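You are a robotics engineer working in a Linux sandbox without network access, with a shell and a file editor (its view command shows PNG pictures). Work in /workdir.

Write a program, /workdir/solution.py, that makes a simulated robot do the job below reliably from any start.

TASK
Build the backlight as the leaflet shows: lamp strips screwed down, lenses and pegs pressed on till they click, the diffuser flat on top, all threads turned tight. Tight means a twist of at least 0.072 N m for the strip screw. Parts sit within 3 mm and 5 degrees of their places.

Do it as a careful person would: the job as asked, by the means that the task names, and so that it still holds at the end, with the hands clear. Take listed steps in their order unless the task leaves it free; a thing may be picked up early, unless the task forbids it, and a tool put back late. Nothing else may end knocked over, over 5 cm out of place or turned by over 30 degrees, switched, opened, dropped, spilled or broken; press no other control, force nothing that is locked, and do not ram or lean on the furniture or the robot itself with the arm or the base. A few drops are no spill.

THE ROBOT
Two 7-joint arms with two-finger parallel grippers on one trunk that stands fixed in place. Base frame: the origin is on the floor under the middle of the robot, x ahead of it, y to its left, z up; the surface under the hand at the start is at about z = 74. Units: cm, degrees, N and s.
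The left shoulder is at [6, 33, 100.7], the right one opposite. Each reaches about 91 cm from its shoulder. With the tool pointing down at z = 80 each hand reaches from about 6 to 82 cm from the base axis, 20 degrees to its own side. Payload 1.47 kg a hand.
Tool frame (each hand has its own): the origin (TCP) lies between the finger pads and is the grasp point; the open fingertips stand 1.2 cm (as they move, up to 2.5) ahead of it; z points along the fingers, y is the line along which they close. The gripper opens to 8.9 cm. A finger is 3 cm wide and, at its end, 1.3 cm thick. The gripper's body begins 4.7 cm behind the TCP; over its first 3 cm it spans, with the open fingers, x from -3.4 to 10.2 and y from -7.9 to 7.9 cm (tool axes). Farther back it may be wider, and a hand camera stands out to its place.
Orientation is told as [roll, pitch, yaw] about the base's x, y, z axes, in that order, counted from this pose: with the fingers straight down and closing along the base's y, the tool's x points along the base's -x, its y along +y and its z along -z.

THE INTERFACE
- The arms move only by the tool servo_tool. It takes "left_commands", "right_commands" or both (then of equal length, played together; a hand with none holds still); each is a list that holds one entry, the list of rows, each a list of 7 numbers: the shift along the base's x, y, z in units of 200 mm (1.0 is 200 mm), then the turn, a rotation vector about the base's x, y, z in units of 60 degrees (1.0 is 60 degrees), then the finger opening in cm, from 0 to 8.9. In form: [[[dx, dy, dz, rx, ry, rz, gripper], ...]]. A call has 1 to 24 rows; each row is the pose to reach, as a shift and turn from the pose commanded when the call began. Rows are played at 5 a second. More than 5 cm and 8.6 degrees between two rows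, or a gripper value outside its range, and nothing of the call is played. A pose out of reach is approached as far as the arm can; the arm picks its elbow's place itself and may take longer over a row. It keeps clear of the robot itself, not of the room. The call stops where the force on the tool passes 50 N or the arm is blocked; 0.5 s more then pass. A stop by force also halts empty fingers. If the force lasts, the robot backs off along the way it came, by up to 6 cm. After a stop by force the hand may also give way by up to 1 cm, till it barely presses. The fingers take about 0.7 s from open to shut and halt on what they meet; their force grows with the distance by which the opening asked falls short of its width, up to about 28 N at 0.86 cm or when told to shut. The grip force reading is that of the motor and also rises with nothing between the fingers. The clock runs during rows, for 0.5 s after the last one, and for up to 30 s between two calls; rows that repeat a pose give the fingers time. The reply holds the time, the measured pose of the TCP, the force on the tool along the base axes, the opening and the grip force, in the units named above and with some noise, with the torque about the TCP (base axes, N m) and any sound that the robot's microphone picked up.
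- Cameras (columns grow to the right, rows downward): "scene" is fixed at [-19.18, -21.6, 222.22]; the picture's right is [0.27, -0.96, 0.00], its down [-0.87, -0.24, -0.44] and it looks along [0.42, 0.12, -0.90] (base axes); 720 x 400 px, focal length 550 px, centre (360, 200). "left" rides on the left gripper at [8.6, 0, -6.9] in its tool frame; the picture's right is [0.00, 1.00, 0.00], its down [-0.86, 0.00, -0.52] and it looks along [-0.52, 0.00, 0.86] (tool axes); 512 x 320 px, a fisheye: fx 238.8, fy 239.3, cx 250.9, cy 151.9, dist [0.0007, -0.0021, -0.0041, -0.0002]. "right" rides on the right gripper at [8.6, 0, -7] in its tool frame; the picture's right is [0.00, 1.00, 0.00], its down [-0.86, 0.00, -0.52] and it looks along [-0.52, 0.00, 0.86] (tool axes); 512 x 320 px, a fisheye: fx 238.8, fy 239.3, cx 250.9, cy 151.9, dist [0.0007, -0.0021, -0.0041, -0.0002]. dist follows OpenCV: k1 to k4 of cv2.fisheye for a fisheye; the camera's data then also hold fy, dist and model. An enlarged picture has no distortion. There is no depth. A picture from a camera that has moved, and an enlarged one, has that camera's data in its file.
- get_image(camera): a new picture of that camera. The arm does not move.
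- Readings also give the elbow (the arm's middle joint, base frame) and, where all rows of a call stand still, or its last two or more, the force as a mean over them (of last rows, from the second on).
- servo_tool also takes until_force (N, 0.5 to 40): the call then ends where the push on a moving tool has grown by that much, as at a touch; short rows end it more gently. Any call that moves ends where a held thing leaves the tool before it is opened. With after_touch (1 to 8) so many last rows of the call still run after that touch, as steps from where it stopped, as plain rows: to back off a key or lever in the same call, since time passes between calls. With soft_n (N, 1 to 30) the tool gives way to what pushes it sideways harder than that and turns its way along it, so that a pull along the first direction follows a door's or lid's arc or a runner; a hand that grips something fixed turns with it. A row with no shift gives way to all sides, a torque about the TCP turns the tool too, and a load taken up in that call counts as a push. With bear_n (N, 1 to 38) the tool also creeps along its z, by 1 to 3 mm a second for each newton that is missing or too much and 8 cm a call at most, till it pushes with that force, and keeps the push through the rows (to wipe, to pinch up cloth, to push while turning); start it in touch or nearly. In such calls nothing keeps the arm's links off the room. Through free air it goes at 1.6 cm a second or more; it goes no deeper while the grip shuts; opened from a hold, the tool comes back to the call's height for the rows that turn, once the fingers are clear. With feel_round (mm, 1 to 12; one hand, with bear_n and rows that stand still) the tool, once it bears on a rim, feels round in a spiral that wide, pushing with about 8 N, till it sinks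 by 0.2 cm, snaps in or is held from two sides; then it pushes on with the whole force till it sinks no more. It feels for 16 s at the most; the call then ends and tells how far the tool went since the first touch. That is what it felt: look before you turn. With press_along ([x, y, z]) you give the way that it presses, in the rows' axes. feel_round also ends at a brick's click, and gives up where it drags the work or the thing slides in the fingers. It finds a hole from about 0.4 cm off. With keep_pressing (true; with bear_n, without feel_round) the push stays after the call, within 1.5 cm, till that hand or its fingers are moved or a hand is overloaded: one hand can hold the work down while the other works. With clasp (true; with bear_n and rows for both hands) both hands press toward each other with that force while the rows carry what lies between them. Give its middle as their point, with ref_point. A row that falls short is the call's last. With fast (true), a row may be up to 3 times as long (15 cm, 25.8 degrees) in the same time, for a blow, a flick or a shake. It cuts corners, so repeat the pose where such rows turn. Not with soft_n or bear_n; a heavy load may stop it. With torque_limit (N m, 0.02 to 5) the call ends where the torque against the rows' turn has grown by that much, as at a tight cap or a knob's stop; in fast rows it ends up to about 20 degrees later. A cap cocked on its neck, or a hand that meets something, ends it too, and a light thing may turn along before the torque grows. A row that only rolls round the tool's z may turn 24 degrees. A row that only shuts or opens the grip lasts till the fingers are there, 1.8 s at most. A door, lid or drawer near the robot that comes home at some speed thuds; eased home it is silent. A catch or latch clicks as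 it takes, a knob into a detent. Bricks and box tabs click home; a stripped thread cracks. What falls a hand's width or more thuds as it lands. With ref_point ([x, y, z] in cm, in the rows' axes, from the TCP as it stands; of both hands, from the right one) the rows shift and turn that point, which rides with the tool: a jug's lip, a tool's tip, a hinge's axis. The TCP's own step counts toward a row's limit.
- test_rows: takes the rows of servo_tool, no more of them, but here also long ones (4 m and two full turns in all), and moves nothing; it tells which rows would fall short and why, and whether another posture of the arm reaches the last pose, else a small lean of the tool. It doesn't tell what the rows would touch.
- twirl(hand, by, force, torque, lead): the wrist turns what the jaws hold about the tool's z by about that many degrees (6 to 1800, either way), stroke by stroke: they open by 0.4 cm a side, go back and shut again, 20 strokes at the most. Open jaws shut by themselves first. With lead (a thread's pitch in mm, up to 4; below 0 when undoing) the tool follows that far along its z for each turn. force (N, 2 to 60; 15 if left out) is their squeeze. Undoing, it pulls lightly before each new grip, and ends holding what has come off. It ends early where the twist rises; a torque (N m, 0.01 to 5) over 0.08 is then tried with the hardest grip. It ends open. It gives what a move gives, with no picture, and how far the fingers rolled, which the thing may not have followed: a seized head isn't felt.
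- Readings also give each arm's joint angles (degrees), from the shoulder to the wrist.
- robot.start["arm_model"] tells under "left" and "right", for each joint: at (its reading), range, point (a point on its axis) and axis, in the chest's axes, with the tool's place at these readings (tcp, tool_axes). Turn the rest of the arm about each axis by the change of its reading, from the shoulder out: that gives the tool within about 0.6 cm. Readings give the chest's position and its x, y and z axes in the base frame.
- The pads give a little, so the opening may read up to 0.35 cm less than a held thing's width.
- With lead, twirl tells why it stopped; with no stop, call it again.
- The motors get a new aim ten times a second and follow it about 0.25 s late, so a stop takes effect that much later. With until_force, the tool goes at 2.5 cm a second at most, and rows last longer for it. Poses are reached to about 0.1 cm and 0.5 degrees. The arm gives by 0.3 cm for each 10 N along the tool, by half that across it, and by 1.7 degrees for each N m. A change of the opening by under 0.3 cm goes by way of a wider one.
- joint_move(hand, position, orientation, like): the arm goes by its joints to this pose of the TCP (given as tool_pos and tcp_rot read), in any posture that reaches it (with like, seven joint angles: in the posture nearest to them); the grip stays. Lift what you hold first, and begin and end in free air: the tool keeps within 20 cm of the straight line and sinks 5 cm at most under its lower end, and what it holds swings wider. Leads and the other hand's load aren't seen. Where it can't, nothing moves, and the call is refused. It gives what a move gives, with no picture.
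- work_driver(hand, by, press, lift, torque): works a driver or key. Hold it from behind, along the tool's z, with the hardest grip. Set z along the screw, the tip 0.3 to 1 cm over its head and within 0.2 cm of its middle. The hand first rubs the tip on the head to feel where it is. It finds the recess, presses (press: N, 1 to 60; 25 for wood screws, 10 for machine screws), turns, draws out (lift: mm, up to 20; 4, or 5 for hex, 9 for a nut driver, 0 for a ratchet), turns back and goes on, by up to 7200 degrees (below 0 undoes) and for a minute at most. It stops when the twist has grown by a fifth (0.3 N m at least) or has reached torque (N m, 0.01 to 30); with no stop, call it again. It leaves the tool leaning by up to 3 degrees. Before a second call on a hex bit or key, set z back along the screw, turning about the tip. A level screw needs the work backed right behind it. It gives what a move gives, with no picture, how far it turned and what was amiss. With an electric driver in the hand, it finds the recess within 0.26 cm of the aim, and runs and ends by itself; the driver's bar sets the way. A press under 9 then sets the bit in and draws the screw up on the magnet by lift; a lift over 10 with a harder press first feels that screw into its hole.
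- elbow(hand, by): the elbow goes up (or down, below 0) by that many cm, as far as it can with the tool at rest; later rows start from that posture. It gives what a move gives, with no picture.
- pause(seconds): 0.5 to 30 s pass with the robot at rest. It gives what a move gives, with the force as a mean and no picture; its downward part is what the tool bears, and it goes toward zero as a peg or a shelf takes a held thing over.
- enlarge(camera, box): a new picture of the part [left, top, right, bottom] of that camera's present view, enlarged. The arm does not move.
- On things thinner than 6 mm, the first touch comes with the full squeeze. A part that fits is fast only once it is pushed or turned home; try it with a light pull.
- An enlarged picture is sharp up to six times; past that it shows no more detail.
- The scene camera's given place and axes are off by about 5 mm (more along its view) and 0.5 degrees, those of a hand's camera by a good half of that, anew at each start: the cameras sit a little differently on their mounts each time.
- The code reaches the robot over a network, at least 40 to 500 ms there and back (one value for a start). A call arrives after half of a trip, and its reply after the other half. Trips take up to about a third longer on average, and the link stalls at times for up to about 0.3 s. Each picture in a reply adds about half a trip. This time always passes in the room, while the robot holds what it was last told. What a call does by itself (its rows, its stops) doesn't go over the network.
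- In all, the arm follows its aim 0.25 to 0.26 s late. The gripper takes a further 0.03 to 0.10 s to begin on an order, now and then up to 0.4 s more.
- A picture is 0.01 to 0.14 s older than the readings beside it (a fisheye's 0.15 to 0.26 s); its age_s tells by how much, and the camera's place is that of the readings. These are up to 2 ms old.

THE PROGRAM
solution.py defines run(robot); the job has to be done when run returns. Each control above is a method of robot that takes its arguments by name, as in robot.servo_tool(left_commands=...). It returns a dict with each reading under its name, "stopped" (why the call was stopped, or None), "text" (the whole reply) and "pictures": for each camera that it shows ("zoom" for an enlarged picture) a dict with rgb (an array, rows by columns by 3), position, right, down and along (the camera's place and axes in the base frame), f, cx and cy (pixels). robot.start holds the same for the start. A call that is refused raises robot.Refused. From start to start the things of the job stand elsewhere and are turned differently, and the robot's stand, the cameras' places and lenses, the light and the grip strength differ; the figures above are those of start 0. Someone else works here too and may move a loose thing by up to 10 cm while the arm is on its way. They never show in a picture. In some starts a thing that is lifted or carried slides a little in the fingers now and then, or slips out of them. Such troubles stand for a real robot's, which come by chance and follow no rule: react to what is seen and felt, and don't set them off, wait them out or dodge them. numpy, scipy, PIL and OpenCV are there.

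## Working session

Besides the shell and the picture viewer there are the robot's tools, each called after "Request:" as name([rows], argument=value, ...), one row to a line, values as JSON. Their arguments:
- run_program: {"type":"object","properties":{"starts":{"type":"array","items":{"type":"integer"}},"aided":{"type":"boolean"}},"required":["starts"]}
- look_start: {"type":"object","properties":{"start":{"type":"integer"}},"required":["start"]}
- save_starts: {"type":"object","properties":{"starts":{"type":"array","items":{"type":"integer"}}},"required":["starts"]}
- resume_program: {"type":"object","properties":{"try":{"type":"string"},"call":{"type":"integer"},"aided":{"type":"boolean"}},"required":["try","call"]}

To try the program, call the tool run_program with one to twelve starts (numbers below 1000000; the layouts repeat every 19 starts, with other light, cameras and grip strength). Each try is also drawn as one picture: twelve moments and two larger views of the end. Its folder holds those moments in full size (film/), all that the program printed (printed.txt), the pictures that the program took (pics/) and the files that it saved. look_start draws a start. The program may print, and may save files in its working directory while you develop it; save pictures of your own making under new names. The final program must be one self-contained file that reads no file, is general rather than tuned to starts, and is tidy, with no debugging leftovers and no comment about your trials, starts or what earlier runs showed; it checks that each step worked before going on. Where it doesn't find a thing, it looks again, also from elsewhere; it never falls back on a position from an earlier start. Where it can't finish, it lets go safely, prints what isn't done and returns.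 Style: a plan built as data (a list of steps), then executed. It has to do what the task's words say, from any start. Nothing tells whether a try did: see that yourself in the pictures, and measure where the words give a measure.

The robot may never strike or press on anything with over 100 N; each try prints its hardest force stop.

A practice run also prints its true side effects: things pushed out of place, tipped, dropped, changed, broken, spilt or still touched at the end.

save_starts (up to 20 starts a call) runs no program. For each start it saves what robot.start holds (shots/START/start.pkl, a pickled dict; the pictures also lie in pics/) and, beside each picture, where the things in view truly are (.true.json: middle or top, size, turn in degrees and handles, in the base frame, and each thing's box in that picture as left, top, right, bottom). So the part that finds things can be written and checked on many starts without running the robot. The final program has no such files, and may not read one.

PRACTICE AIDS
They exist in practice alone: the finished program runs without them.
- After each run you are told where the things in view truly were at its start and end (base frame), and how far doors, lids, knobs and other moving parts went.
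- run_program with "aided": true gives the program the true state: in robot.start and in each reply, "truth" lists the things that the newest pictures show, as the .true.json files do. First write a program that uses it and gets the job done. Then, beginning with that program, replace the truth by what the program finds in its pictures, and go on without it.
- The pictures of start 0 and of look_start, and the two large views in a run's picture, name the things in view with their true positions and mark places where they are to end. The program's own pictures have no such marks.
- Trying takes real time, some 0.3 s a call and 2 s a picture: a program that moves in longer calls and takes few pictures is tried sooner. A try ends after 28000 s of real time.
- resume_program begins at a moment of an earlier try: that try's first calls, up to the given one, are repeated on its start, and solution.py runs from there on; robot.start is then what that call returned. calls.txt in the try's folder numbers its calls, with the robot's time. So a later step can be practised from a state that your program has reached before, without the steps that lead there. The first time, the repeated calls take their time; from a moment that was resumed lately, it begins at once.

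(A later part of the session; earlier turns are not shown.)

```bash
cd /workdir; cat src/final/f_steps.py
```

```text
# ---------------------------------------------------------------- the steps

TIGHT = 0.09  # N m
EDGE = Frame([-DIFFUSER_HALF[0], -5.5, -DIFFUSER_THICKNESS])  # where the diffuser is held
HOOK_SLOPE, SLIDE_SLOPE = 31, 50  # of the finger as it goes under the plate, and as it slips out
GRIP_SLOPE = 13  # of the plate as the hand shuts; on a steeper one it would creep off the pad
SET_SLOPE = 22  # of the plate as it is set down; this keeps the wrist high over the table


def under(plate, slope, opening, depth=2.5):
    """The tool whose lower pad is under the plate's near edge, dipping by `slope` against it."""
    pad = plate @ EDGE @ Frame(axes=turn(Y * slope) @ turn(Z * 35) @ np.c_[Y, Z, X])
    return pad @ Frame([0, opening / 2, depth - tip_length(opening)])


PINCHED = under(Frame(), 0, DIFFUSER_THICKNESS).inverse()  # the plate in the shut hand


def raised(plate, angle, pivot):
    """The plate with its near edge raised, turned about a line `pivot` beyond its middle."""
    return plate @ Frame(X * pivot, turn(Y * angle)) @ Frame(X * -pivot)


class Job(Picker):
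    """The steps of the job. Each raises Mishap unless it has worked."""

    def get_ready(self):
        self.find_pan()
        self.feel_floor()
        for arm in self.active, self.other(self.active):
            self.calibrate(arm)

    def line_up(self, arm, hover, mark, place, size):
        """Hovers over the pan and corrects the pan's place by a mark; finds it anew if it is gone."""
        for _ in range(3):
            self.use(arm).carry(hover(), self.clear_height)
            expected = Frame(self.pan(place()))
            found = sight(arm.zoom(expected.at, size), mark, expected, 1.6, 0.45)
            if found and apart(found.at, expected.at) < 0.7:
                self.pan = self.pan.moved(found.at - expected.at)
                return
            self.find_pan()
        raise Mishap("its place in the pan was not seen")

    # Strips

    def see_strip(self, goal):
        """Finds a loose strip, and tells from a closer look which end is which."""
        strip = self.locate(STRIP, spun(0, 360, 2), self.pan([-40, 3, 0]), 2.0)
        arm = self.use(self.arm_for(strip.at, goal.at))
        arm.peer(strip.at, 34)
        view = arm.zoom(strip.at, 31)
        strip = sight(view, STRIP, strip, 3, 0.5, spun(-2, 2.1, 0.5) + spun(178, 182.1, 0.5))
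        check(strip, "it is not where it was seen")
        return view, with_slope([view], STRIP, strip)

    def hover_at_strip(self, view, strip, holds, goals):
        """Hovers at the best of these holds and looks again; gives the strip and the hold."""
        pegs = search(view, PEG, UPRIGHT, strip.at - Z * 0.5, 14, 0.06, 0.45)
        pegs = [frame.at for _, frame in pegs if PEG.likeness(view, frame) > 0.45]

        def risk(way):
            arm, hold, goal = way
            tips = fingertips(strip @ hold, STRIP_WIDTH)
            tips = [*tips, tips[::2].mean(axis=0), tips[1::2].mean(axis=0)]
            room = min((apart(tips, peg).min() for peg in pegs), default=9)
            on_wall = self.in_wall(finger_skin(strip @ hold, STRIP_WIDTH)).mean()
            stretch = max(0, 3 - arm.margin(strip(hold.at), goal(hold.at)))
            swing = abs(arm.pose_of(goal @ hold)[5] - arm.pose_of(strip @ hold)[5]) / 50
            return (max(0, 1.6 - room) + 5 * on_wall + stretch + swing + 0.02 * abs(hold.at[0])
                    + 0.3 * (arm is not self.active))

        holds = [hold @ Frame(Z * tip_length(2), turn(Z * side) @ FLIP)
                 for hold in holds for side in (0, 180)]
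        ways = [(arm, hold, goal) for arm in self.arms for hold in holds for goal in goals
                if arm.can_face(strip @ hold) and arm.can_face(goal @ hold)]
        check(ways, "the hand cannot turn the strip far enough")
        arm, hold, _ = min(ways, key=risk)
        self.use(arm).travel(back(strip @ hold, HOVER), self.clear_height, STRIP_WIDTH + PLAY)
        views = [view, arm.zoom(strip(hold.at * X), 14)]
        near = sight(views[1], STRIP, strip, 2, 0.45)
        check(near, "it was moved while the hand came")
        strip = Frame(crossing(views, [strip.at, near.at]), strip.axes)
        strip = refine(views, STRIP, strip, (X, Y, Z), [strip.axes[:, 1], Z], (3.0, 1.2))
        note("strip", views, STRIP, strip)  #D
        return strip, hold

    def bridges(self):
        """Where a strip can wait, across the pan's walls."""
        return [self.pan @ Frame([-8, 0, PAN_RIM + STRIP_TOP], axes) for axes in spun(-90, 91, 180)]

    def bridge_strip(self, arm):
        tool = min((bridge @ arm.held.inverse() for bridge in self.bridges()),
                   key=lambda tool: abs(arm.pose_of(tool)[5] - arm.pose[5]))
        arm.carry(tool.moved(Z * 2), self.clear_height + 1)
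        arm.shift(Z * -2, step=0.3, until_force=3)
        arm.release(STRIP_WIDTH + PLAY)
        arm.shift(Z * 4)

    def pick_strip(self, goal):
        """A strip that lies flat is too thin to grip; it is first propped up by its connector."""
        holds = [Frame([along, 0, -0.35]) for along in (0, 1.5, -1.5, 3, -3)]
        for _ in range(2):
            view, strip = self.see_strip(goal)
            strip, hold = self.hover_at_strip(view, strip, holds, [goal])
            arm = self.active
            if strip.at[2] > self.ground(strip.at) + 0.5 and self.reach_in(arm, strip @ hold) < 0.1:
                arm.grasp(STRIP, strip, STRIP_WIDTH)
                arm.lift()
                return arm
            arm.shift(Z * 3)
            strip, hold = self.hover_at_strip(view, strip, [CONNECTOR], self.bridges())
            arm = self.active
            check(self.reach_in(arm, strip @ hold) < 0.3, "the fingers met something beside it")
            arm.grasp(STRIP, strip, CONNECTOR_WIDTH)
            arm.lift()
            self.bridge_strip(arm)
            self.trouble = self.pan.at
        raise Mishap("the fingers met something beside the strip")

    def lay_strip(self, lane):
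        place = Frame([0, lane, STRIP_TOP])
        arm = self.pick_strip(self.pan @ place)
        self.line_up(arm, lambda: (self.pan @ place @ arm.held.inverse()).moved(Z * (HOVER + 1)),
                     HOLE, lambda: [4.5 * np.sign(arm.held.axes[0, 0]), 0, 0], 16)
        expected = arm.tool @ arm.held
        view = arm.zoom(arm.tool([5, 0, arm.held.at[2]]), 12)
        held = sight(view, STRIP, expected, 5, 0.2)
        held = held and with_slope([view], STRIP, held)
        note("held strip", [view], STRIP, held, expected)  #D
        check(held and view.match(STRIP, held) > 0.45, "the strip has slid in the fingers")
        arm.held = arm.tool.inverse() @ held
        tool = self.pan @ place @ arm.held.inverse()
        arm.move(tool.moved(Z * 1.1), step=1.5)
        arm.settle(tool.moved(Z * 1.1))
        arm.shift(Z * -1.3, step=0.2, until_force=3)
        log("   strip height", arm.tool.at - tool.at)  #D
        arm.release(STRIP_WIDTH + PLAY)
        arm.shift(Z * 4)
        view = self.find_pan()
        strip = sight(view, STRIP, self.pan @ place, 1.5, 0.5, spun(-1.5, 1.6, 0.5))
        check(strip, "the strip is not in its place")
        ends = [[x, 0, 0] for x in PINS]
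        log("   strip ends", apart(strip(ends), (self.pan @ place)(ends)))  #D
        check(apart(strip(ends), (self.pan @ place)(ends)).max() < 0.17, "the strip is off its pins")
        self.book(STRIP, place.at)

    # Lenses, pegs and screws

    def bring_over(self, arm, place, yaw, aside=(0, 0, 0)):
        """Lowers the held part onto its place till it touches; gives the tool with the part home."""
        part = arm.load

        def home():
            tool = downward(self.pan([*place, part.seat_z]), yaw)
            return tool.moved(-tool.axes @ arm.held.at)

        self.line_up(arm, lambda: home().moved(Z * (HOVER + 0.3)), part.mark,
                     lambda: [*place, part.mark_z], 5)
        expected = arm.tool @ arm.held
        view = arm.zoom(expected.at, 4.5)
        held = sight(view, part, expected, 1.6, 0.2)
        check(held, "it has slid in the fingers")
        note("held", [view], part, held, expected)  #D
        arm.held = arm.tool.inverse() @ held
        start = home().moved(Z * (part.mark_z - part.seat_z + part.foot + 0.3) + aside)
        arm.move(start, step=1.5, until_force=3)
        arm.settle(start, within=0.04)
        arm.clicked = False
        arm.shift(Z * (home().at[2] - start.at[2] - 0.3), step=0.15, until_force=3)
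        log("   touch", arm.tool.at - home().at)  #D
        return home()

    def press_on(self, part, place):
        goal = self.pan([*place, 0])
        arm = self.fetch(part, goal)
        yaw = min(self.pan.yaw + np.array([0, 180]), key=lambda yaw: abs(wrap(yaw - arm.outward(goal))))
        home = self.bring_over(arm, place, yaw)
        for options in dict(bear_n=8), dict(bear_n=13), dict(bear_n=14, feel_round=3):
            if not arm.clicked:
                arm.servo([arm.pose] * 6, **options)
                log("   pressed", arm.tool.at - home.at)  #D
        check(arm.clicked, "it did not click")
        self.book(part, [*place, part.seat_z])
        arm.release(2 * part.radius + PLAY)
        arm.shift(Z * 4)

    def start_screw(self, lane):
        """Turns the screw into its hole till a light pull shows that the thread has caught."""
        goal = self.pan([0, lane, 0])
        arm = self.fetch(SCREW, goal)
        for aside in 0 * X, 0 * X, *0.09 * heading(np.array([0, 120, 240])):
            self.bring_over(arm, (0, lane), arm.outward(goal) + 135, aside)
            axis = Frame(arm.tool(arm.held.at))
            arm.move(*[axis @ Frame(axes=axes) @ axis.inverse() @ arm.tool
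                       for axes in spun(-20, -281, -20)], bear_n=4)
            for _ in range(3):
                arm.shift(Z * 0.3, step=0.15, rest=3)
                log("   pull", arm.force[2], arm.tool.at)  #D
                if arm.force[2] < -2:
                    self.book(SCREW, [0, lane, SCREW.seat_z])
                    arm.shift(Z * -0.15)
                    return arm.release(2 * SCREW.radius + PLAY)
        raise Mishap("its thread does not catch")

    def tighten(self, lane):
        """Turns the screw by its head, stroke by stroke, till the twist ends two strokes early."""
        hole = self.pan([0, lane, STRIP_TOP])
        arm = self.use(self.arm_for(hole))
        first, last = arm.outward(hole) + np.array([1, -1]) * arm.WRIST_RANGE
        start = downward(hole + Z * (tip_length(1) + 0.1), first)
        arm.travel(back(start, HOVER), 0, 2 * SCREW.radius + PLAY)
        check(self.reach_in(arm, start) < 0.15, "the fingers met the screw's head")
        stops = 0
        for _ in range(14):
            arm.set_grip(0)
            check(abs(arm.opening - 2 * SCREW.radius) < 0.15, "its head is not between the fingers")
            end = np.r_[hole[:2], arm.pose[2:5], last]
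            stops = stops + 1 if arm.follow([end], swing=20, rest=0, torque_limit=TIGHT) else 0
            log("   stroke", first - arm.pose[5], arm.tool.at - hole, np.array(arm.reply[arm.side + "_moment"]))  #D
            arm.set_grip(2 * SCREW.radius + PLAY)
            if stops == 2:
                break
            arm.follow([np.r_[arm.pose[:5], first]], swing=20)
            arm.settle(start)
        check(stops == 2, "it does not get tight")
        dev_tight(self, arm, hole)  #D
        arm.shift(Z * 2.5)
        seated = Frame(hole + Z * SCREW.half_body)
        head = sight(arm.zoom(seated.at, 4), SCREW, seated, 1.2, 0.3)
        self.find_pan()
        check(head and apart(head.at, seated.at) < 0.2, "its head is not down on the strip")

    # The diffuser

    def seat(self):
        """The diffuser's frame when it lies on the pan, with its near edge at the right."""
        return self.pan @ Frame(Z * (PAN_RIM + DIFFUSER_THICKNESS), turn(Z * 180))

    def swing_out(self):
        """Takes the right hand to where it changes between pointing down and lying flat."""
        self.right.travel(downward(self.right.shoulder + [29, -25, 0], -190), 0, OPEN)

    def pick_diffuser(self, plate):
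        """Hooks a finger under the near edge, raises that a little, and shuts the hand on it."""
        arm = self.use(self.right)
        self.swing_out()
        before = under(plate @ Frame(X * -3.5), HOOK_SLOPE, OPEN)
        arm.move(before.moved(Z * 8))
        near = sight(arm.zoom(plate(X * -6), 30), DIFFUSER, plate, 3, 0.5)
        check(near and apart(near.at, plate.at) < 0.7, "it was moved while the hand came")
        hooked = under(plate.moved(Z * -0.3), HOOK_SLOPE, OPEN)
        check(not arm.move(before, hooked, step=1.5, until_force=6), "the finger met something under it")
        arm.move(*[under(raised(plate, angle, 13.5), slope - angle, OPEN)
                   for angle, slope in np.linspace((1, HOOK_SLOPE), (5, GRIP_SLOPE), 5)],
                 step=1.2, swing=4, rest=0)
        reach = tip_length(0) - tip_length(OPEN)  # the fingers get longer as they shut
        arm.servo([arm.pose_of(back(arm.tool, reach * share)) for share in (0.6, 1)], [OPEN, 0])
        arm.grasp(DIFFUSER, arm.tool @ PINCHED, DIFFUSER_THICKNESS)
        return arm

    def see_held_diffuser(self):
        """The left camera tells how the plate has sagged and slid in the right hand."""
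        arm = self.right
        view = self.left.zoom(self.pan([-1, 0, PAN_RIM]), 50)
        guesses = [raised(arm.tool @ arm.held, sag, -DIFFUSER_HALF[0]) for sag in (0, 4, 8)]
        fits = [sight(view, DIFFUSER, guess, 12, 0.2, spun(-16, 16.1, 2)) for guess in guesses]
        fits = [refine([view], DIFFUSER, fit, (X, Y, Z), (X, Y, Z)) for fit in fits if fit]
        plate = max(fits, key=lambda fit: view.match(DIFFUSER, fit), default=None)
        note("held plate", [view], DIFFUSER, plate, arm.tool @ arm.held)  #D
        check(plate and view.match(DIFFUSER, plate) > 0.5, "it is not seen in the hand")
        arm.held = arm.tool.inverse() @ plate
        return plate

    def lower_diffuser(self):
        """With the far edge on the pan: opens the hand, lowers the near edge and slips out."""
        arm, seat = self.right, self.seat()
        plate, hinge = arm.tool @ PINCHED, seat @ Frame(X * DIFFUSER_HALF[0])
        grips = np.linspace(DIFFUSER_THICKNESS, OPEN, 14).tolist()
        arm.load, arm.grip = None, OPEN
        arm.servo([arm.pose_of(under(plate, 0, grip)) for grip in grips[1:] + [OPEN]], grips)
        fall = np.degrees(np.arcsin(seat.local((plate @ EDGE).at)[2] / (2 * DIFFUSER_HALF[0]))) - 5
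        arm.move(*[under(hinge @ Frame(axes=turn(Y * -angle)) @ hinge.inverse() @ plate, slope, OPEN)
                   for angle, slope in np.linspace((0, 0), (fall, fall + SLIDE_SLOPE - plate.tilt), 9)],
                 step=1.2, swing=5)
        away = -seat.axes[:, 0]
        arm.shift(2.6 * away - Z, step=0.5, until_force=5)
        arm.shift(2 * away + Z, step=1)
        arm.shift(Z * 10)
        self.swing_out()
        arm.park()

    def lay_diffuser(self):
        plate = self.locate(DIFFUSER, spun(-45, 135, 2), self.pan([33, 2, 0]), 3.2)
        arm = self.pick_diffuser(plate)
        self.active = self.left
        self.find_pan()
        self.left.peer(self.pan([-8, 0, PAN_RIM]), 40)
        short = self.seat() @ Frame(X * -0.6)
        start = (arm.tool @ arm.held).moved(-2 * plate.axes[:, 0])
        goal = raised(short, SET_SLOPE, DIFFUSER_HALF[0])
        swing = Rotation.from_matrix(goal.axes @ start.axes.T).as_rotvec(degrees=True)
        way = [start.moved(share * (goal.at - start.at) + Z * 8, share * swing)
               for share in np.linspace(0, 1, 10)]
        arm.move(*[frame @ arm.held.inverse() for frame in way], step=2, swing=4)
        for height in 2.0, 1.3:
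            goal = raised(short, self.see_held_diffuser().tilt, DIFFUSER_HALF[0])
            arm.move(goal.moved(Z * height) @ arm.held.inverse(), step=1, swing=2)
        arm.settle(goal.moved(Z * 1.3) @ arm.held.inverse())
        arm.shift(Z * -1.6, step=0.3)
        arm.shift(short.axes[:, 0] * 0.7, step=0.1, until_force=2)
        self.lower_diffuser()

    def nudge_diffuser(self, plate, last):
        """Pushes the plate's edge in where it sticks out most, but not where it was pushed last."""
        seat, (length, width) = self.seat(), DIFFUSER_HALF
        spots = [seat @ Frame(axes=turn(Z * side)) @ Frame([out, share * (half - 5), 0])
                 for side, out, half in zip(range(0, 360, 90), (length, width) * 2, (width, length) * 2)
                 for share in (-1, 0, 1)]

        def excess(spot):
            return spot.local(plate(seat.local(spot.at)))[0]

        spot = max((spot for spot in spots if self.arm_for(spot.at).margin(spot.at) > 0),
                   key=lambda spot: excess(spot) * (0.5 if apart(spot.at, last) < 1 else 1))
        arm = self.use(self.arm_for(spot.at))
        outside = excess(spot) + 0.8
        tool = downward(spot([outside + FINGER_HALF_WIDTH, 0, tip_length(0) - 0.05]),
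                        wrap(2 * spot.yaw, 2 * arm.outward(spot.at)) / 2)
        arm.travel(back(tool, HOVER), self.clear_height, 0)
        if self.reach_in(arm, tool) < 0.3:
            arm.shift(spot.axes[:, 0] * -(outside + 0.25), step=0.15, until_force=5)
            arm.shift(spot.axes[:, 0] * 0.5)
        arm.shift(Z * 4)
        log("   nudged", seat.local(spot.at), excess(spot))  #D
        return spot.at

    def seat_diffuser(self):
        """Looks and feels whether the plate lies flat between the guides; nudges it till it does."""
        seat = self.seat()
        last = seat.at
        for _ in range(10):
            view = self.look_down(seat.at, 36).zoom(seat.at, 46)
            plate = sight(view, DIFFUSER, seat, 12, 0.5, spun(-16, 16.1, 1))
            check(plate, "it is not on the pan")
            if apart(plate.at, seat.at) < 0.6:
                arm = self.use(self.arm_for(seat.at))
                tool = downward(seat.at + Z * tip_length(0), arm.outward(seat.at))
                arm.travel(back(tool, 2), self.clear_height, 0)
                arm.shift(Z * -2.5, step=0.15, until_force=2)
                height = arm.tool.at[2] - tool.at[2]
                log("   seat", seat.local(plate.at), plate.yaw - seat.yaw, height)  #D
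                arm.shift(Z * 5)
                if abs(height) < 0.17:
                    return
            last = self.nudge_diffuser(plate, last)
        raise Mishap("it does not drop between the guides")

    def book(self, shape, place):
        self.fitted.append((shape, place))
        self.wanted[shape] -= 1

    def let_go(self):
        """Takes the hands up and puts down what they still hold."""
        for arm in self.right, self.left:
            if arm is self.active or self.active is None:
                with suppress(Mishap):
                    arm.move(back(arm.tool, 3), step=1.5, until_force=15)
        for arm in self.arms:
            if arm.load is STRIP:
                self.bridge_strip(self.use(arm))
            elif arm.load:
                self.set_down(self.use(arm))

    def recover(self):
        """After a mishap: hands free, and a fresh look round where it happened."""
        self.trouble = (self.active or self.left).tool.at
        self.let_go()
        if not self.wanted[STRIP] and any(self.wanted.values()):
            self.scan(self.trouble, ANY_POSTURE)

    def withdraw(self):
        with suppress(Mishap):
            self.let_go()
        for arm in self.arms:
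            with suppress(Mishap):
                arm.park()
```

```bash
cd /workdir; cat src/final/g_run.py src/final/z_dev.py; cat src/sel.py src/t5.py src/t6.py; cat build.sh resume.sh lg.sh ed.py dv.py
```

```text
# ---------------------------------------------------------------- the plan

ATTEMPTS = 8


def make_plan():
    """The leaflet's steps in their order: what is to be done, the step, and its arguments."""
    return [
        ("find the pan and set the cameras right", Job.get_ready, ()),
        *[("lay a lamp strip on its pins", Job.lay_strip, (lane,)) for lane in LANES],
        *[(task, step, (lane,)) for lane in LANES
          for task, step in (("start a screw", Job.start_screw), ("turn it tight", Job.tighten))],
        *[("press a lens on", Job.press_on, (LENS, (x, lane))) for x in LEDS for lane in LANES],
        *[("press a peg in", Job.press_on, (PEG, (x, 0))) for x in PEG_HOLES],
        ("lay the diffuser on top", Job.lay_diffuser, ()),
        ("seat the diffuser between the guides", Job.seat_diffuser, ()),
    ]


def carry_out(job, task, step, arguments):
    for _ in range(ATTEMPTS):
        try:
            log("==", task, arguments[-1:])  #D
            step(job, *arguments)
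            return True
        except Mishap as mishap:
            print(f"{task}: {mishap}")
            log("!! MISHAP", task, mishap)  #D
        try:
            job.recover()
        except Mishap as mishap:
            print(f"while recovering: {mishap}")
            log("!! RECOVER", mishap)  #D
    return False


def run(robot):
    robot = Recorder(robot)  #D
    job, plan = Job(robot), make_plan()
    plan = dev_plan(job, plan)  #D
    while plan and carry_out(job, *plan[0]):
        plan.pop(0)
        job.trouble = None
        checkpoint(job, plan)  #D
    job.withdraw()
    for task, _, _ in plan:
        print("Not done:", task)

# ======== dev hooks
import pickle, time, os, traceback
T0=time.time(); OUT=open('out.txt','w',buffering=1); REC=None
def _r(x):
    if isinstance(x,(np.ndarray,float,np.floating)): return np.round(np.asarray(x,float),2).tolist()
    return x
def log(*a): print(*[_r(x) for x in a],file=OUT)
class Recorder:
    def __init__(s,robot):
        global REC; REC=s
        s.r=robot; s.start=robot.start; s.Refused=robot.Refused; s.n=0; s.t=0; s.truth={}; s.last=[]; s.f=open('pics.pkl','wb'); s.k=0
    def __getattr__(s,name):
        def call(**kw):
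            s.n+=1
            r=getattr(s.r,name)(**kw); s.t=r.get('time',s.t)
            for k,p in r.get('pictures',{}).items():
                if name in('enlarge','get_image'):
                    s.k+=1; p['id']=s.k; p['truth']=r.get('truth') or []
                    q=dict(p); q['rgb']=cv2.imencode('.jpg',p['rgb'],[1,97])[1]; q['side']=kw['camera']; q['fix']=FIXES.get(kw['camera'],lambda:0)()
                    pickle.dump(q,s.f); s.f.flush()
                    for t in p['truth']: s.truth[t['name'],tuple(np.round(t['centre'],0))]=t
            return r
        return call
FIXES={}
def name_of(shape): return getattr(shape,'name',None) or [k for k,v in globals().items() if v is shape][0]
TRUE={'lens':'lamp lens','peg':'support peg','screw':'strip screw','STRIP':'lamp strip','PAN':'backlight pan','PAN_MARKS':'backlight pan','DIFFUSER':'diffuser plate'}
def note(tag,views,shape,frame,expected=None):
    n=name_of(shape); ids=[v.picture.get('id') for v in views]
    if frame is None: return log('  ',tag,n,ids,'NONE')
    with open('fits.pkl','ab') as f: pickle.dump((tag,n,ids,frame.at,frame.axes),f)
    tt=[t for t in views[-1].picture.get('truth',[]) if t['name']==TRUE.get(n) and apart(t['centre'],frame.at)<3]
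    t=min(tt,key=lambda t:apart(t['centre'],frame.at)) if tt else None
    sc=[round(float(shape.likeness(v,frame) if hasattr(shape,'likeness') else v.match(shape,frame)),2) for v in views]
    log('  ',tag,n,ids,sc,frame.at,'y%.1f t%.0f'%(frame.yaw,frame.tilt),*(['d',frame.at-expected.at] if expected else []),*(['TRUE',t['centre'][:2],t['foot_top_z'],t['yaw'],t['tilt']] if t else []))
def _say(s,o):
    extra=[l for l in s.reply['text'].split('\n') if not l.startswith(('left','right','chest','time')) and 'asked' not in l]
    log('   >',s.side[0],o,s.pose,'F',np.array(s.reply[s.side+'_contact_force']),'w',s.opening,'STOP' if s.reply['stopped'] else '',*[e[:300] for e in extra])
Arm.say=_say
def report(job):
    for shape in SCREW,LENS,PEG:
        n=name_of(shape); T=[t for t in REC.truth.values() if t['name']==TRUE[n]]
        S=sorted((s for s in job.sightings if s.shape is shape),key=lambda s:-s.likeness)
        log('  seen',n,' '.join('%.2f%s%s'%(s.likeness,'L'*int(s.frame.tilt>40),'*' if any(apart(s.frame.at,t['centre'])<1.2 for t in T) else '(%.0f,%.0f)'%tuple(s.frame.at[:2])) for s in S[:job.wanted[shape]+6]))
        log('    true',[(*t['centre'][:2],t['foot_top_z'][0],t['tilt']) for t in T])
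def state(job,plan):
    f=lambda F:(F.at.tolist(),F.axes.tolist())
    return dict(left=len(plan),table=float(job.table),pan=f(job.pan),fix=[a.fix.tolist() for a in job.arms],active=(job.active or job.left).side,
      fitted=[(name_of(s),list(map(float,p))) for s,p in job.fitted],sightings=[(name_of(s.shape),f(s.frame),float(s.likeness)) for s in job.sightings],surveys=job.surveys,grips=[float(a.grip) for a in job.arms])
def checkpoint(job,plan):
    log('-- done; call',REC.n,'t',REC.t,'rt',round(time.time()-T0))
    with open('states.txt','a') as f: f.write(repr((REC.n,state(job,plan)))+'\n')
def dev_plan(job,plan):
    for a in job.arms: FIXES[a.side]=lambda a=a:a.fix.copy()
    if 'STATE' in globals():
        S=STATE; sh=lambda n:globals()[n.upper()]; F=lambda f:Frame(f[0],np.array(f[1]))
        job.table=S['table']; job.pan=F(S['pan']); job.active=getattr(job,S['active']); job.surveys=S['surveys']
        for a,x,g in zip(job.arms,S['fix'],S['grips']): a.fix=np.array(x); a.grip=g
        for n,p in S['fitted']: job.book(sh(n),p)
        job.sightings=[Sighting(sh(n),F(f),l) for n,f,l in S['sightings']]
        plan=plan[len(plan)-S['left']:]
    return dev_filter(job,plan) if 'dev_filter' in globals() else plan
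def dev_tight(job,arm,hole): pass
_run=run
def run(robot):
    try: _run(robot)
    except Exception: log(traceback.format_exc()); print("CRASH")

STARTS={3: [48.23, 20.4, 99.15], 8: [45.71, 20.99, 104.65], 5: [45.07, 10.56, 101.68], 17: [38.28, 8.23, 107.99], 9: [38.6, 25.53, 109.07], 2: [43.0, 17.11, 100.76], 11: [43.16, 16.72, 101.27], 13: [36.3, 14.69, 109.09], 6: [46.37, 22.94, 99.85], 14: [51.6, 9.14, 101.59], 7: [43.8, 14.94, 105.35], 0: [47.43, 46.19, 108.36], 10: [46.56, 26.21, 99.36], 18: [40.28, 22.79, 104.77], 15: [58.31, 32.33, 101.22], 12: [40.53, 22.35, 106.21], 16: [42.48, 18.36, 104.37], 4: [46.36, 33.07, 105.83], 1: [47.23, 43.34, 100.68]}
def which(job):
    p=np.array(job.robot.start['left_tool_pos']); return min(STARTS,key=lambda k:np.linalg.norm(p-STARTS[k]))
def only(job,plan,words):
    keep=[s for s in plan if s[1] is Job.get_ready or any(w in s[0] for w in words)]
    return keep
def truth_of(arm,word,at):
    T=[t for t in arm.zoom(at,5).picture['truth'] if word in t['name']]
    return [(t['centre'],t['yaw'],t['tilt'],t['foot_top_z']) for t in T if apart(t['centre'],at)<3]
def dev_tight(job,arm,hole):
    if which(job) not in (7,8): return
    log('TIGHT',truth_of(arm,'screw',hole))
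    first=arm.outward(hole)+60
    arm.follow([np.r_[arm.pose[:5],first]],swing=23); arm.settle(downward(hole+Z*(tip_length(1)+0.1),first))
    arm.set_grip(0); M=[]
    for k in range(8):
        arm.follow([np.r_[hole[:2],arm.pose[2:5],first-(0,3,6,10,15,30,60,90)[k]]],rest=3)
        M.append(arm.reply[arm.side+'_moment'][2])
    log('TIGHT M',M,'grip',arm.reply[arm.side+'_grip_force'],np.array(arm.reply[arm.side+'_contact_force']))
    arm.set_grip(1.7); log('TIGHT',truth_of(arm,'screw',hole))
    if job.wanted[SCREW]==0:
        r=arm.robot.twirl(hand=arm.side,by=60,force=28,torque=0.12,lead=0.8); arm.read(r); log('TIGHT',r['text'][:400].replace('\n','|'))
        log('TIGHT',truth_of(arm,'screw',hole))
ATTEMPTS=4
ATTEMPTS=10
def tr(arm,at):
    T=[t for t in arm.zoom(at,5).picture['truth'] if 'screw' in t['name'] and apart(t['centre'],at)<2]
    return [(t['centre'][:2],t['yaw'],t['foot_top_z'][0]) for t in T]
def brief(r): return [l[:110] for l in r['text'].split('\n') if not l.startswith(('left','right','chest','time'))]
def texp(job,lane):
    k=which(job); hole=job.pan([0,lane,STRIP_TOP]); arm=job.active; W=2*SCREW.radius+PLAY
    first,last=arm.outward(hole)+np.array([1,-1])*150
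    def low(yaw,h=0.05): return downward(hole+Z*(tip_length(1)+h),yaw)
    arm.shift(Z*3); arm.travel(back(low(first),HOVER),0,W)
    exp=Frame(hole+Z*0.6); f=sight(arm.zoom(exp.at,4),SCREW,exp,1.6,0.3); hole=hole+(f.at-exp.at)
    job.reach_in(arm,low(first,0.3)); arm.shift(Z*-0.6,step=0.1,until_force=2)
    z0=arm.tool.at[2]; log('X strip touch',z0-hole[2],'hole',hole); hole[2]=z0-tip_length(1)
    def st(tag): log('X',tag,'d',arm.tool.at-hole-Z*tip_length(1),'w',arm.opening,'F',np.array(arm.force),'G',arm.reply[arm.side+'_grip_force'])
    def tw(**kw):
        r=arm.robot.twirl(hand=arm.side,**kw); arm.read(r); arm.grip=W; log('X twirl',kw,brief(r),'d',arm.tool.at-hole-Z*tip_length(1),tr(arm,hole))
    def reset(yaw):
        arm.set_grip(W); arm.shift(Z*0.3); arm.follow([np.r_[hole[:2],arm.pose[2],0,0,yaw]],swing=7); arm.settle(low(yaw,0.3)); arm.shift(Z*-0.6,step=0.1,until_force=1.5)
    if k in (1,2,5,8,10,16):
        for i in range(9):
            arm.set_grip(0); st('shut')
            o=dict(bear_n=2) if k in (1,8,10) else dict(bear_n=5)
            try: arm.follow([np.r_[hole[:2],arm.pose[2:5],last]],swing=20,rest=0,**o)
            except Mishap as m: log('X',m)
            st('turned'); arm.set_grip(W); log('X   ',tr(arm,hole))
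            arm.shift(Z*0.15); arm.follow([np.r_[arm.pose[:5],first]],swing=20); arm.settle(low(first))
    else:
        arm.shift(Z*0.15)
        for i in range(5):
            tw(by=540,force=20 if k in (7,12) else 28,torque=0.08,lead=0.05)
            if arm.reply['stopped']: break
            reset(first-20)
    for tq in .08,.10,.12,.15,.2:
        reset(first-40); tw(by=60,force=60,torque=tq,lead=0.05)
    for tq in .1,.13,.16:
        reset(first-40); arm.set_grip(0); y=arm.pose[5]
        try: s=arm.follow([np.r_[arm.pose[:5],y-60]],swing=4,rest=0,torque_limit=tq)
        except Mishap as m: s=str(m)
        st(f'limit {tq} {s} {y-arm.pose[5]:.0f}'); arm.set_grip(W); log('X   ',tr(arm,hole))
    arm.shift(Z*4)
def dev_filter(job,plan):
    job.wanted[LENS]=job.wanted[PEG]=0; job.wanted[STRIP]=job.wanted[SCREW]=1
    def once(job,lane):
        try: texp(job,lane)
        except Mishap as m: log('X MISHAP',m)
    return [plan[0],plan[1],plan[3],('exp',once,(4.5,))]
#!/bin/bash
# build.sh dev [extra.py ...] | build.sh final
cd /workdir/src/final
if [ "$1" = final ]; then cat [a-g]_*.py | grep -v '#D$' > /workdir/solution.py
else shift; cat [a-g]_*.py z_dev.py > /workdir/solution.py; for f in "$@"; do cat /workdir/$f >> /workdir/solution.py; done; fi
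cd /workdir && python3 -m py_compile solution.py && python3 -m pyflakes solution.py 2>/dev/null | head; wc -l solution.py
#!/bin/bash
# resume.sh RUNDIR call [extra.py]: build with the state at that call
cd /workdir; python3 - <<P
for l in open('runs/$1/states.txt'):
    n,S=eval(l)
    if n==$2: open('tmp/state.py','w').write('STATE='+repr(S)+'\n'); print('ok')
P
./build.sh dev tmp/state.py $3
#!/bin/bash
# lg.sh RUN from to
sed -n "${2:-1},${3:-9999}p" /workdir/runs/$1/out.txt | sed -e 's/, /,/g' -e "s/'until_force'/uf/; s/'torque_limit'/tq/; s/'bear_n'/bn/; s/^   //; s/\.0\b//g" | cut -c1-${W:-190}
def sub(f,a,b,cnt=1):
    p='/workdir/src/final/'+f; s=open(p).read(); assert a in s,(f,a); open(p,'w').write(s.replace(a,b,cnt))
def between(f,a,b,new):
    p='/workdir/src/final/'+f; s=open(p).read(); i=s.index(a); j=s.index(b,i); open(p,'w').write(s[:i]+new+s[j:])
import sys,pickle,glob,time,os; sys.path.insert(0,'/workdir')
for _f in sorted(glob.glob('/workdir/src/final/[a-f]_*.py')): exec(compile(open(_f).read(),_f,'exec'))
from mont import mont
def log(*a): pass
def note(*a): pass
def bgr(view,g=0.6): return np.ascontiguousarray((255*(view.rgb/255)**g).astype(np.uint8)[...,::-1])
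def draw(view,shape,frame,im=None,col=(0,0,255),g=0.6):
    im=bgr(view,g) if im is None else im
    P,_=shape.edges(frame.local(view.camera.at))
    for u,v in view.project(frame(P)):
        if abs(u)<2000 and abs(v)<2000: cv2.circle(im,(int(u*16),int(v*16)),18,col,-1,cv2.LINE_AA,4)
    return im
def loadall(f):
    out=[]
    if not os.path.exists(f): return out
    with open(f,'rb') as h:
        while True:
            try: out.append(pickle.load(h))
            except Exception: return out
def rundir(run): return glob.glob(f'/workdir/runs/{run}')[0] if '_' in run else run
class Pics:
    def __init__(s,run): s.d={p['id']:p for p in loadall(rundir(run)+'/pics.pkl')}; s.fits=loadall(rundir(run)+'/fits.pkl')
    def __getitem__(s,i):
        p=dict(s.d[i]); p['rgb']=cv2.imdecode(p['rgb'],1); return View(p,p['fix'] if np.ndim(p['fix']) else np.zeros(6))
def shape_of(n): return Drawing(circles=[(*h,.25) for h in PAN_HOLES]) if n=='PAN_MARKS' else globals()[n.upper()]
```

View /workdir/start0/pics/000_scene.png

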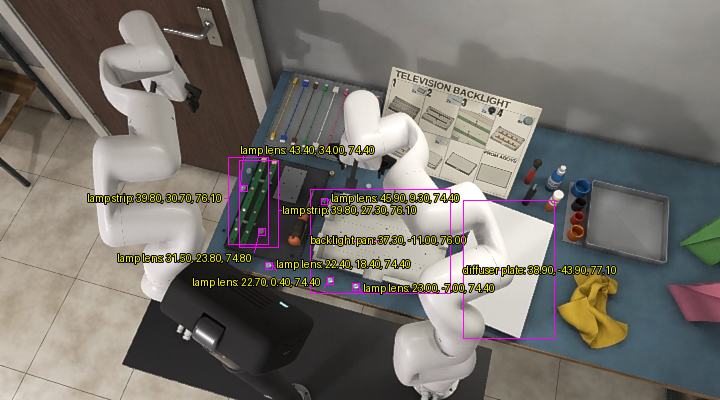

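View /workdir/tmp/a.png

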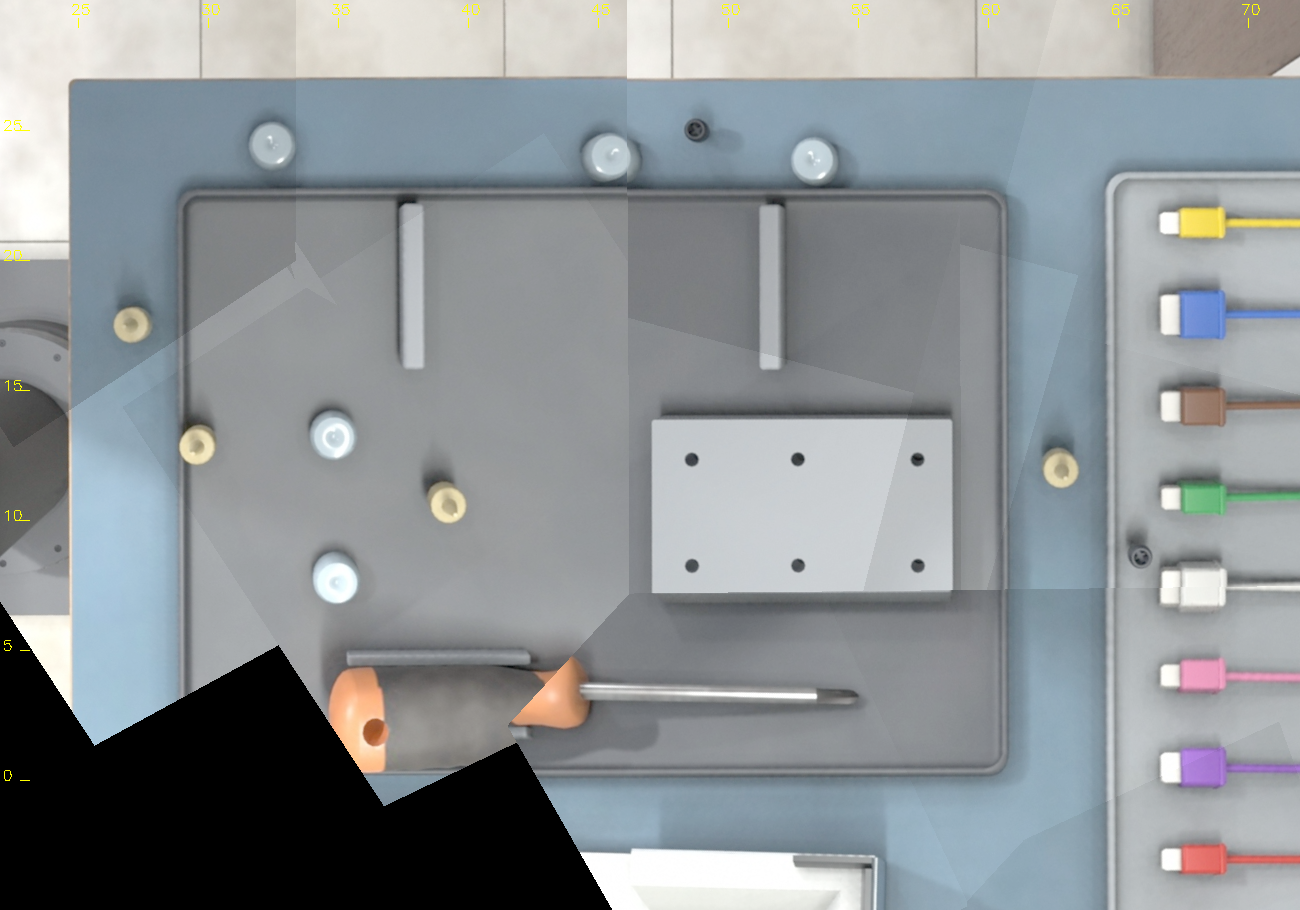

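```bash
cd /workdir; ls; ls runs | tail -30; nproc; python3 - <<E
import json,glob
d=json.load(open(glob.glob('shots/16/pics/*scene.true.json')[0]))
for t in (d if isinstance(d,list) else d.get('things',d)): print(t)
E
```

```text
__pycache__
ba0.py
build.sh
dv.py
ed.py
kin.py
last.sh
lg.sh
lib0.py
meas.py
mont.py
pics
resume.sh
runs
shots
show.py
solution.py
src
start0
tmp
vlib.py
024_start7
024_start8
024_start9
025_start8
026_start0
026_start12
026_start13
026_start7
026_start8
026_start9
027_start0
027_start1
027_start10
027_start12
027_start15
027_start16
027_start2
027_start3
027_start5
027_start6
027_start7
027_start8
028_start10
028_start12
028_start15
028_start16
028_start2
028_start7
028_start8
028_start9
2
{'name': 'backlight pan', 'centre': [44.1, -20.7, 76.0], 'size': [36.1, 22.6, 4.0], 'yaw': -92.0, 'tilt': 0, 'foot_top_z': [74.0, 78.0], 'box': [304, 142, 457, 262]}
{'name': 'diffuser plate', 'centre': [44.9, -53.5, 77.1], 'size': [34.9, 21.4, 0.2], 'yaw': -179.0, 'tilt': 0, 'foot_top_z': [77.0, 77.2], 'box': [426, 100, 533, 183]}
{'name': 'lamp strip', 'centre': [44.8, 20.7, 76.1], 'size': [29.0, 1.8, 1.0], 'yaw': 0.0, 'tilt': 0, 'foot_top_z': [75.6, 76.6], 'box': [246, 269, 294, 331]}
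{'name': 'lamp strip', 'centre': [44.8, 17.3, 76.1], 'size': [29.0, 1.8, 1.0], 'yaw': 0.0, 'tilt': 0, 'foot_top_z': [75.6, 76.6], 'box': [237, 232, 305, 322]}
{'name': 'lamp lens', 'centre': [34.9, 7.8, 74.8], 'size': [1.8, 1.8, 0.9], 'yaw': 34.0, 'tilt': 0, 'foot_top_z': [74.4, 75.3], 'box': [317, 278, 324, 285]}
{'name': 'lamp lens', 'centre': [45.5, 24.0, 74.4], 'size': [1.8, 1.8, 0.9], 'yaw': 92.0, 'tilt': 0, 'foot_top_z': [74.0, 74.9]}
{'name': 'lamp lens', 'centre': [53.3, 23.9, 74.4], 'size': [1.8, 1.8, 0.9], 'yaw': 62.0, 'tilt': 0, 'foot_top_z': [74.0, 74.9]}
{'name': 'lamp lens', 'centre': [34.8, 13.3, 74.8], 'size': [1.8, 1.8, 0.9], 'yaw': -5.0, 'tilt': 0, 'foot_top_z': [74.4, 75.3], 'box': [301, 292, 308, 299]}
{'name': 'lamp lens', 'centre': [27.4, -4.9, 74.4], 'size': [1.8, 1.8, 0.9], 'yaw': -101.0, 'tilt': 0, 'foot_top_z': [74.0, 74.9], 'box': [373, 269, 380, 276]}
{'name': 'lamp lens', 'centre': [63.2, -12.3, 74.4], 'size': [1.8, 1.8, 0.9], 'yaw': -146.0, 'tilt': 0, 'foot_top_z': [74.0, 74.9], 'box': [312, 157, 318, 164]}
{'name': 'lamp lens', 'centre': [59.3, -13.8, 74.4], 'size': [1.8, 1.8, 0.9], 'yaw': -81.0, 'tilt': 0, 'foot_top_z': [74.0, 74.9], 'box': [325, 164, 331, 171]}
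{'name': 'lamp lens', 'centre': [32.5, 24.5, 74.4], 'size': [1.8, 1.8, 0.9], 'yaw': 60.0, 'tilt': 0, 'foot_top_z': [74.0, 74.9], 'box': [271, 328, 279, 336]}
{'name': 'support peg', 'centre': [29.7, 13.1, 75.8], 'size': [1.3, 1.3, 2.8], 'yaw': -10.0, 'tilt': 0, 'foot_top_z': [74.4, 77.2]}
{'name': 'support peg', 'centre': [39.0, 10.9, 75.8], 'size': [1.3, 1.3, 2.8], 'yaw': -21.0, 'tilt': 0, 'foot_top_z': [74.4, 77.2]}
{'name': 'support peg', 'centre': [62.7, 12.1, 75.4], 'size': [1.3, 1.3, 2.8], 'yaw': 152.0, 'tilt': 0, 'foot_top_z': [74.0, 76.8]}
{'name': 'support peg', 'centre': [27.2, 17.6, 75.4], 'size': [1.3, 1.3, 2.8], 'yaw': 145.0, 'tilt': 0, 'foot_top_z': [74.0, 76.8]}
```

```bash
cd /workdir; grep -h "TIGHT" runs/027_start7/out.txt runs/027_start8/out.txt | cut -c1-330 | sed 's/, /,/g'; for s in 10 8; do echo == $s; grep "^X" runs/028_start$s/out.txt | sed 's/, /,/g; s/\.0\b//g' | cut -c1-260; done
```

```text
== 10
X strip touch 2.5 hole [42.84,-25.27,75.11]
X shut d [-0.03,-0.02,0.03] w 0.85 F [-2.7,0.6,1.3] G 22
X turned d [-0.05,-0.03,0] w 0.85 F [-3.7,1,2.8] G 21.9
X    [([42.8,-25.3],106,74.7)]
X shut d [0,0,0.01] w 0.91 F [0.3,-0.6,-0.8] G 21.9
X turned d [-0.07,0.01,-0.02] w 0.91 F [-0.8,-0.8,3.6] G 21.5
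X    [([42.8,-25.3],169,74.6)]
X shut d [0.01,0.03,0.05] w 0.88 F [-1,0.1,0] G 21.7
X turned d [-0.03,0.01,0.01] w 0.88 F [-2.3,1.2,2.5] G 22.1
X    [([42.9,-25.3],-130,74.6)]
X shut d [0.01,-0.04,0.03] w 0.91 F [-0.2,-0.1,-0.2] G 21.1
X turned d [0.04,-0.04,0.02] w 0.91 F [0.3,-0.1,2.3] G 21.3
X    [([42.9,-25.3],-69,74.5)]
X shut d [-0.02,0.11,0.05] w 0.87 F [1,1.2,0.5] G 22
X turned d [-0.14,0.01,-0.02] w 0.87 F [-2.9,1.2,1.6] G 22.4
X    [([42.8,-25.3],-5,74.4)]
X shut d [-0.02,0.03,0] w 0.89 F [-1.4,-0.3,-0.2] G 22.2
X turned d [0.02,-0.06,0.01] w 0.89 F [-0.3,-0.5,1] G 22.2
X    [([42.8,-25.3],116,74.4)]
X shut d [-0.01,-0.02,0.08] w 0.89 F [-0.4,-0.5,1.6] G 21.6
X turned d [0.04,-0.05,-0.01] w 0.89 F [-0.9,-1.1,1.8] G 21.9
X    [([42.8,-25.3],103,74.4)]
X shut d [-0.01,0.02,0] w 0.91 F [1.4,-0.4,-0.2] G 21.8
X turned d [-0.01,-0.01,-0.01] w 0.91 F [-0.9,0.5,-0.1] G 22.1
X    [([42.8,-25.3],93,74.4)]
X shut d [0.02,-0.07,0.09] w 0.9 F [0.6,-0.8,0.3] G 22.3
X turned d [-0.06,0.02,-0.01] w 0.9 F [-0.2,0,2.2] G 22.1
X    [([42.8,-25.3],92,74.4)]
X twirl {'by': 60,'force': 60,'torque': 0.08,'lead': 0.05} ['fingers rolled: 60','strokes: 1'] d [0.04,0,0.02] [([42.8,-25.3],92,74.4)]
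X twirl {'by': 60,'force': 60,'torque': 0.1,'lead': 0.05} ['fingers rolled: 60','strokes: 1'] d [0.04,-0.05,0.02] [([42.9,-25.3],92,74.4)]
X twirl {'by': 60,'force': 60,'torque': 0.12,'lead': 0.05} ['fingers rolled: 60','strokes: 1'] d [-0.04,-0.04,0.01] [([42.9,-25.3],92,74.4)]
X twirl {'by': 60,'force': 60,'torque': 0.15,'lead': 0.05} ['fingers rolled: 60','strokes: 1'] d [0.04,-0.04,0] [([42.9,-25.3],92,74.4)]
X twirl {'by': 60,'force': 60,'torque': 0.2,'lead': 0.05} ['fingers rolled: 60','strokes: 1'] d [-0.05,-0.02,0.01] [([42.9,-25.3],92,74.4)]
X limit 0.1 False 60 d [-0.03,0,-0.01] w 0.85 F [0.8,0.5,0.1] G 22
X    [([42.8,-25.3],92,74.4)]
X limit 0.13 False 60 d [-0.04,0.02,0.02] w 0.89 F [0.1,-1.3,0.8] G 21.8
X    [([42.8,-25.2],92,74.4)]
X limit 0.16 False 60 d [0.02,0.01,0.02] w 0.87 F [-0.3,0.3,-1.9] G 22
X    [([42.8,-25.3],92,74.4)]
== 8
X strip touch 2.55 hole [41.64,-20.89,75.09]
X shut d [-0.01,-0.01,-0.01] w 0.9 F [-0.7,-0.6,0.6] G 26.3
X turned d [-0.12,-0.04,-0.05] w 0.9 F [-1.8,0.2,-0.9] G 26
X    [([41.7,-20.8],129,74.7)]
X shut d [0.05,0.08,0.02] w 0.86 F [0.1,0.1,0.4] G 26.1
X turned d [-0.05,-0.01,-0.03] w 0.86 F [1.3,1.4,-0.3] G 25.9
X    [([41.6,-20.9],-172,74.6)]
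X shut d [0.02,0.05,0] w 0.88 F [1.2,1.4,-0.1] G 25.3
X turned d [0.06,-0.06,-0.04] w 0.88 F [2,-0.8,0.4] G 25.9
X    [([41.6,-21],-112,74.6)]
X shut d [-0.01,-0.02,0.04] w 0.86 F [-0.8,-1.4,-0.1] G 25.9
X turned d [0.01,-0.01,-0.05] w 0.86 F [-0.7,-3.3,1.5] G 25.7
X    [([41.6,-20.9],-53,74.5)]
X shut d [0.06,0.02,0.06] w 0.9 F [1.1,0,0.4] G 25.8
X turned d [-0.01,0.01,-0.03] w 0.9 F [-1.2,-0.4,3.4] G 25.6
X    [([41.6,-20.9],9,74.4)]
X shut d [-0.03,0,0.06] w 0.91 F [0.5,0.2,0.5] G 25.8
X turned d [-0.03,-0.01,-0.05] w 0.91 F [-1.6,-1.8,0.6] G 25.9
X    [([41.6,-20.9],155,74.4)]
X shut d [0.11,0.06,0.27] w 0.02 F [0,-0.4,4.8] G 20.1
X turned d [0.02,0.04,0.29] w 0.02 F [0,-0.5,2.8] G 20.3
X    [([41.6,-20.9],155,74.4)]
X shut d [0,0,0.02] w 0.9 F [0.6,-1.3,0.5] G 25.7
X turned d [-0.07,-0.01,-0.06] w 0.9 F [0.2,-0.2,3.4] G 25.6
X    [([41.6,-20.9],150,74.4)]
X shut d [-0.04,-0.02,-0.01] w 0.88 F [-0.3,-0.4,0.1] G 26.3
X turned d [-0.06,-0.03,-0.02] w 0.88 F [0.6,0.3,0.5] G 25.8
X    [([41.6,-20.9],145,74.4)]
X twirl {'by': 60,'force': 60,'torque': 0.08,'lead': 0.05} ['fingers rolled: 2','strokes: 2','stopped: the twist at the wrist rose to the torque asked for'] d [0.02,-0.02,-0.03] [([41.6,-20.8],143,74.4)]
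X twirl {'by': 60,'force': 60,'torque': 0.1,'lead': 0.05} ['fingers rolled: 60','strokes: 2'] d [0.01,-0.01,-0.04] [([41.6,-20.9],143,74.4)]
X twirl {'by': 60,'force': 60,'torque': 0.12,'lead': 0.05} ['fingers rolled: 60','strokes: 1'] d [-0.02,-0.01,-0.02] [([41.6,-20.8],143,74.4)]
X twirl {'by': 60,'force': 60,'torque': 0.15,'lead': 0.05} ['fingers rolled: 60','strokes: 1'] d [-0.12,-0.1,-0.02] [([41.6,-20.9],143,74.4)]
X twirl {'by': 60,'force': 60,'torque': 0.2,'lead': 0.05} ['fingers rolled: 60','strokes: 1'] d [-0.11,-0.06,-0.02] [([41.5,-20.9],143,74.4)]
X limit 0.1 False 60 d [-0.03,0.05,-0.02] w 0.91 F [-0.1,0.3,0.1] G 26
X    [([41.6,-20.9],142,74.4)]
X limit 0.13 False 60 d [-0.03,-0.03,-0.03] w 0.9 F [-1.2,0.1,0] G 26
X    [([41.6,-20.9],142,74.4)]
X limit 0.16 False 60 d [-0.06,0.05,-0.03] w 0.87 F [-0.6,-1.2,0.4] G 26.5
X    [([41.5,-20.9],141,74.4)]
```

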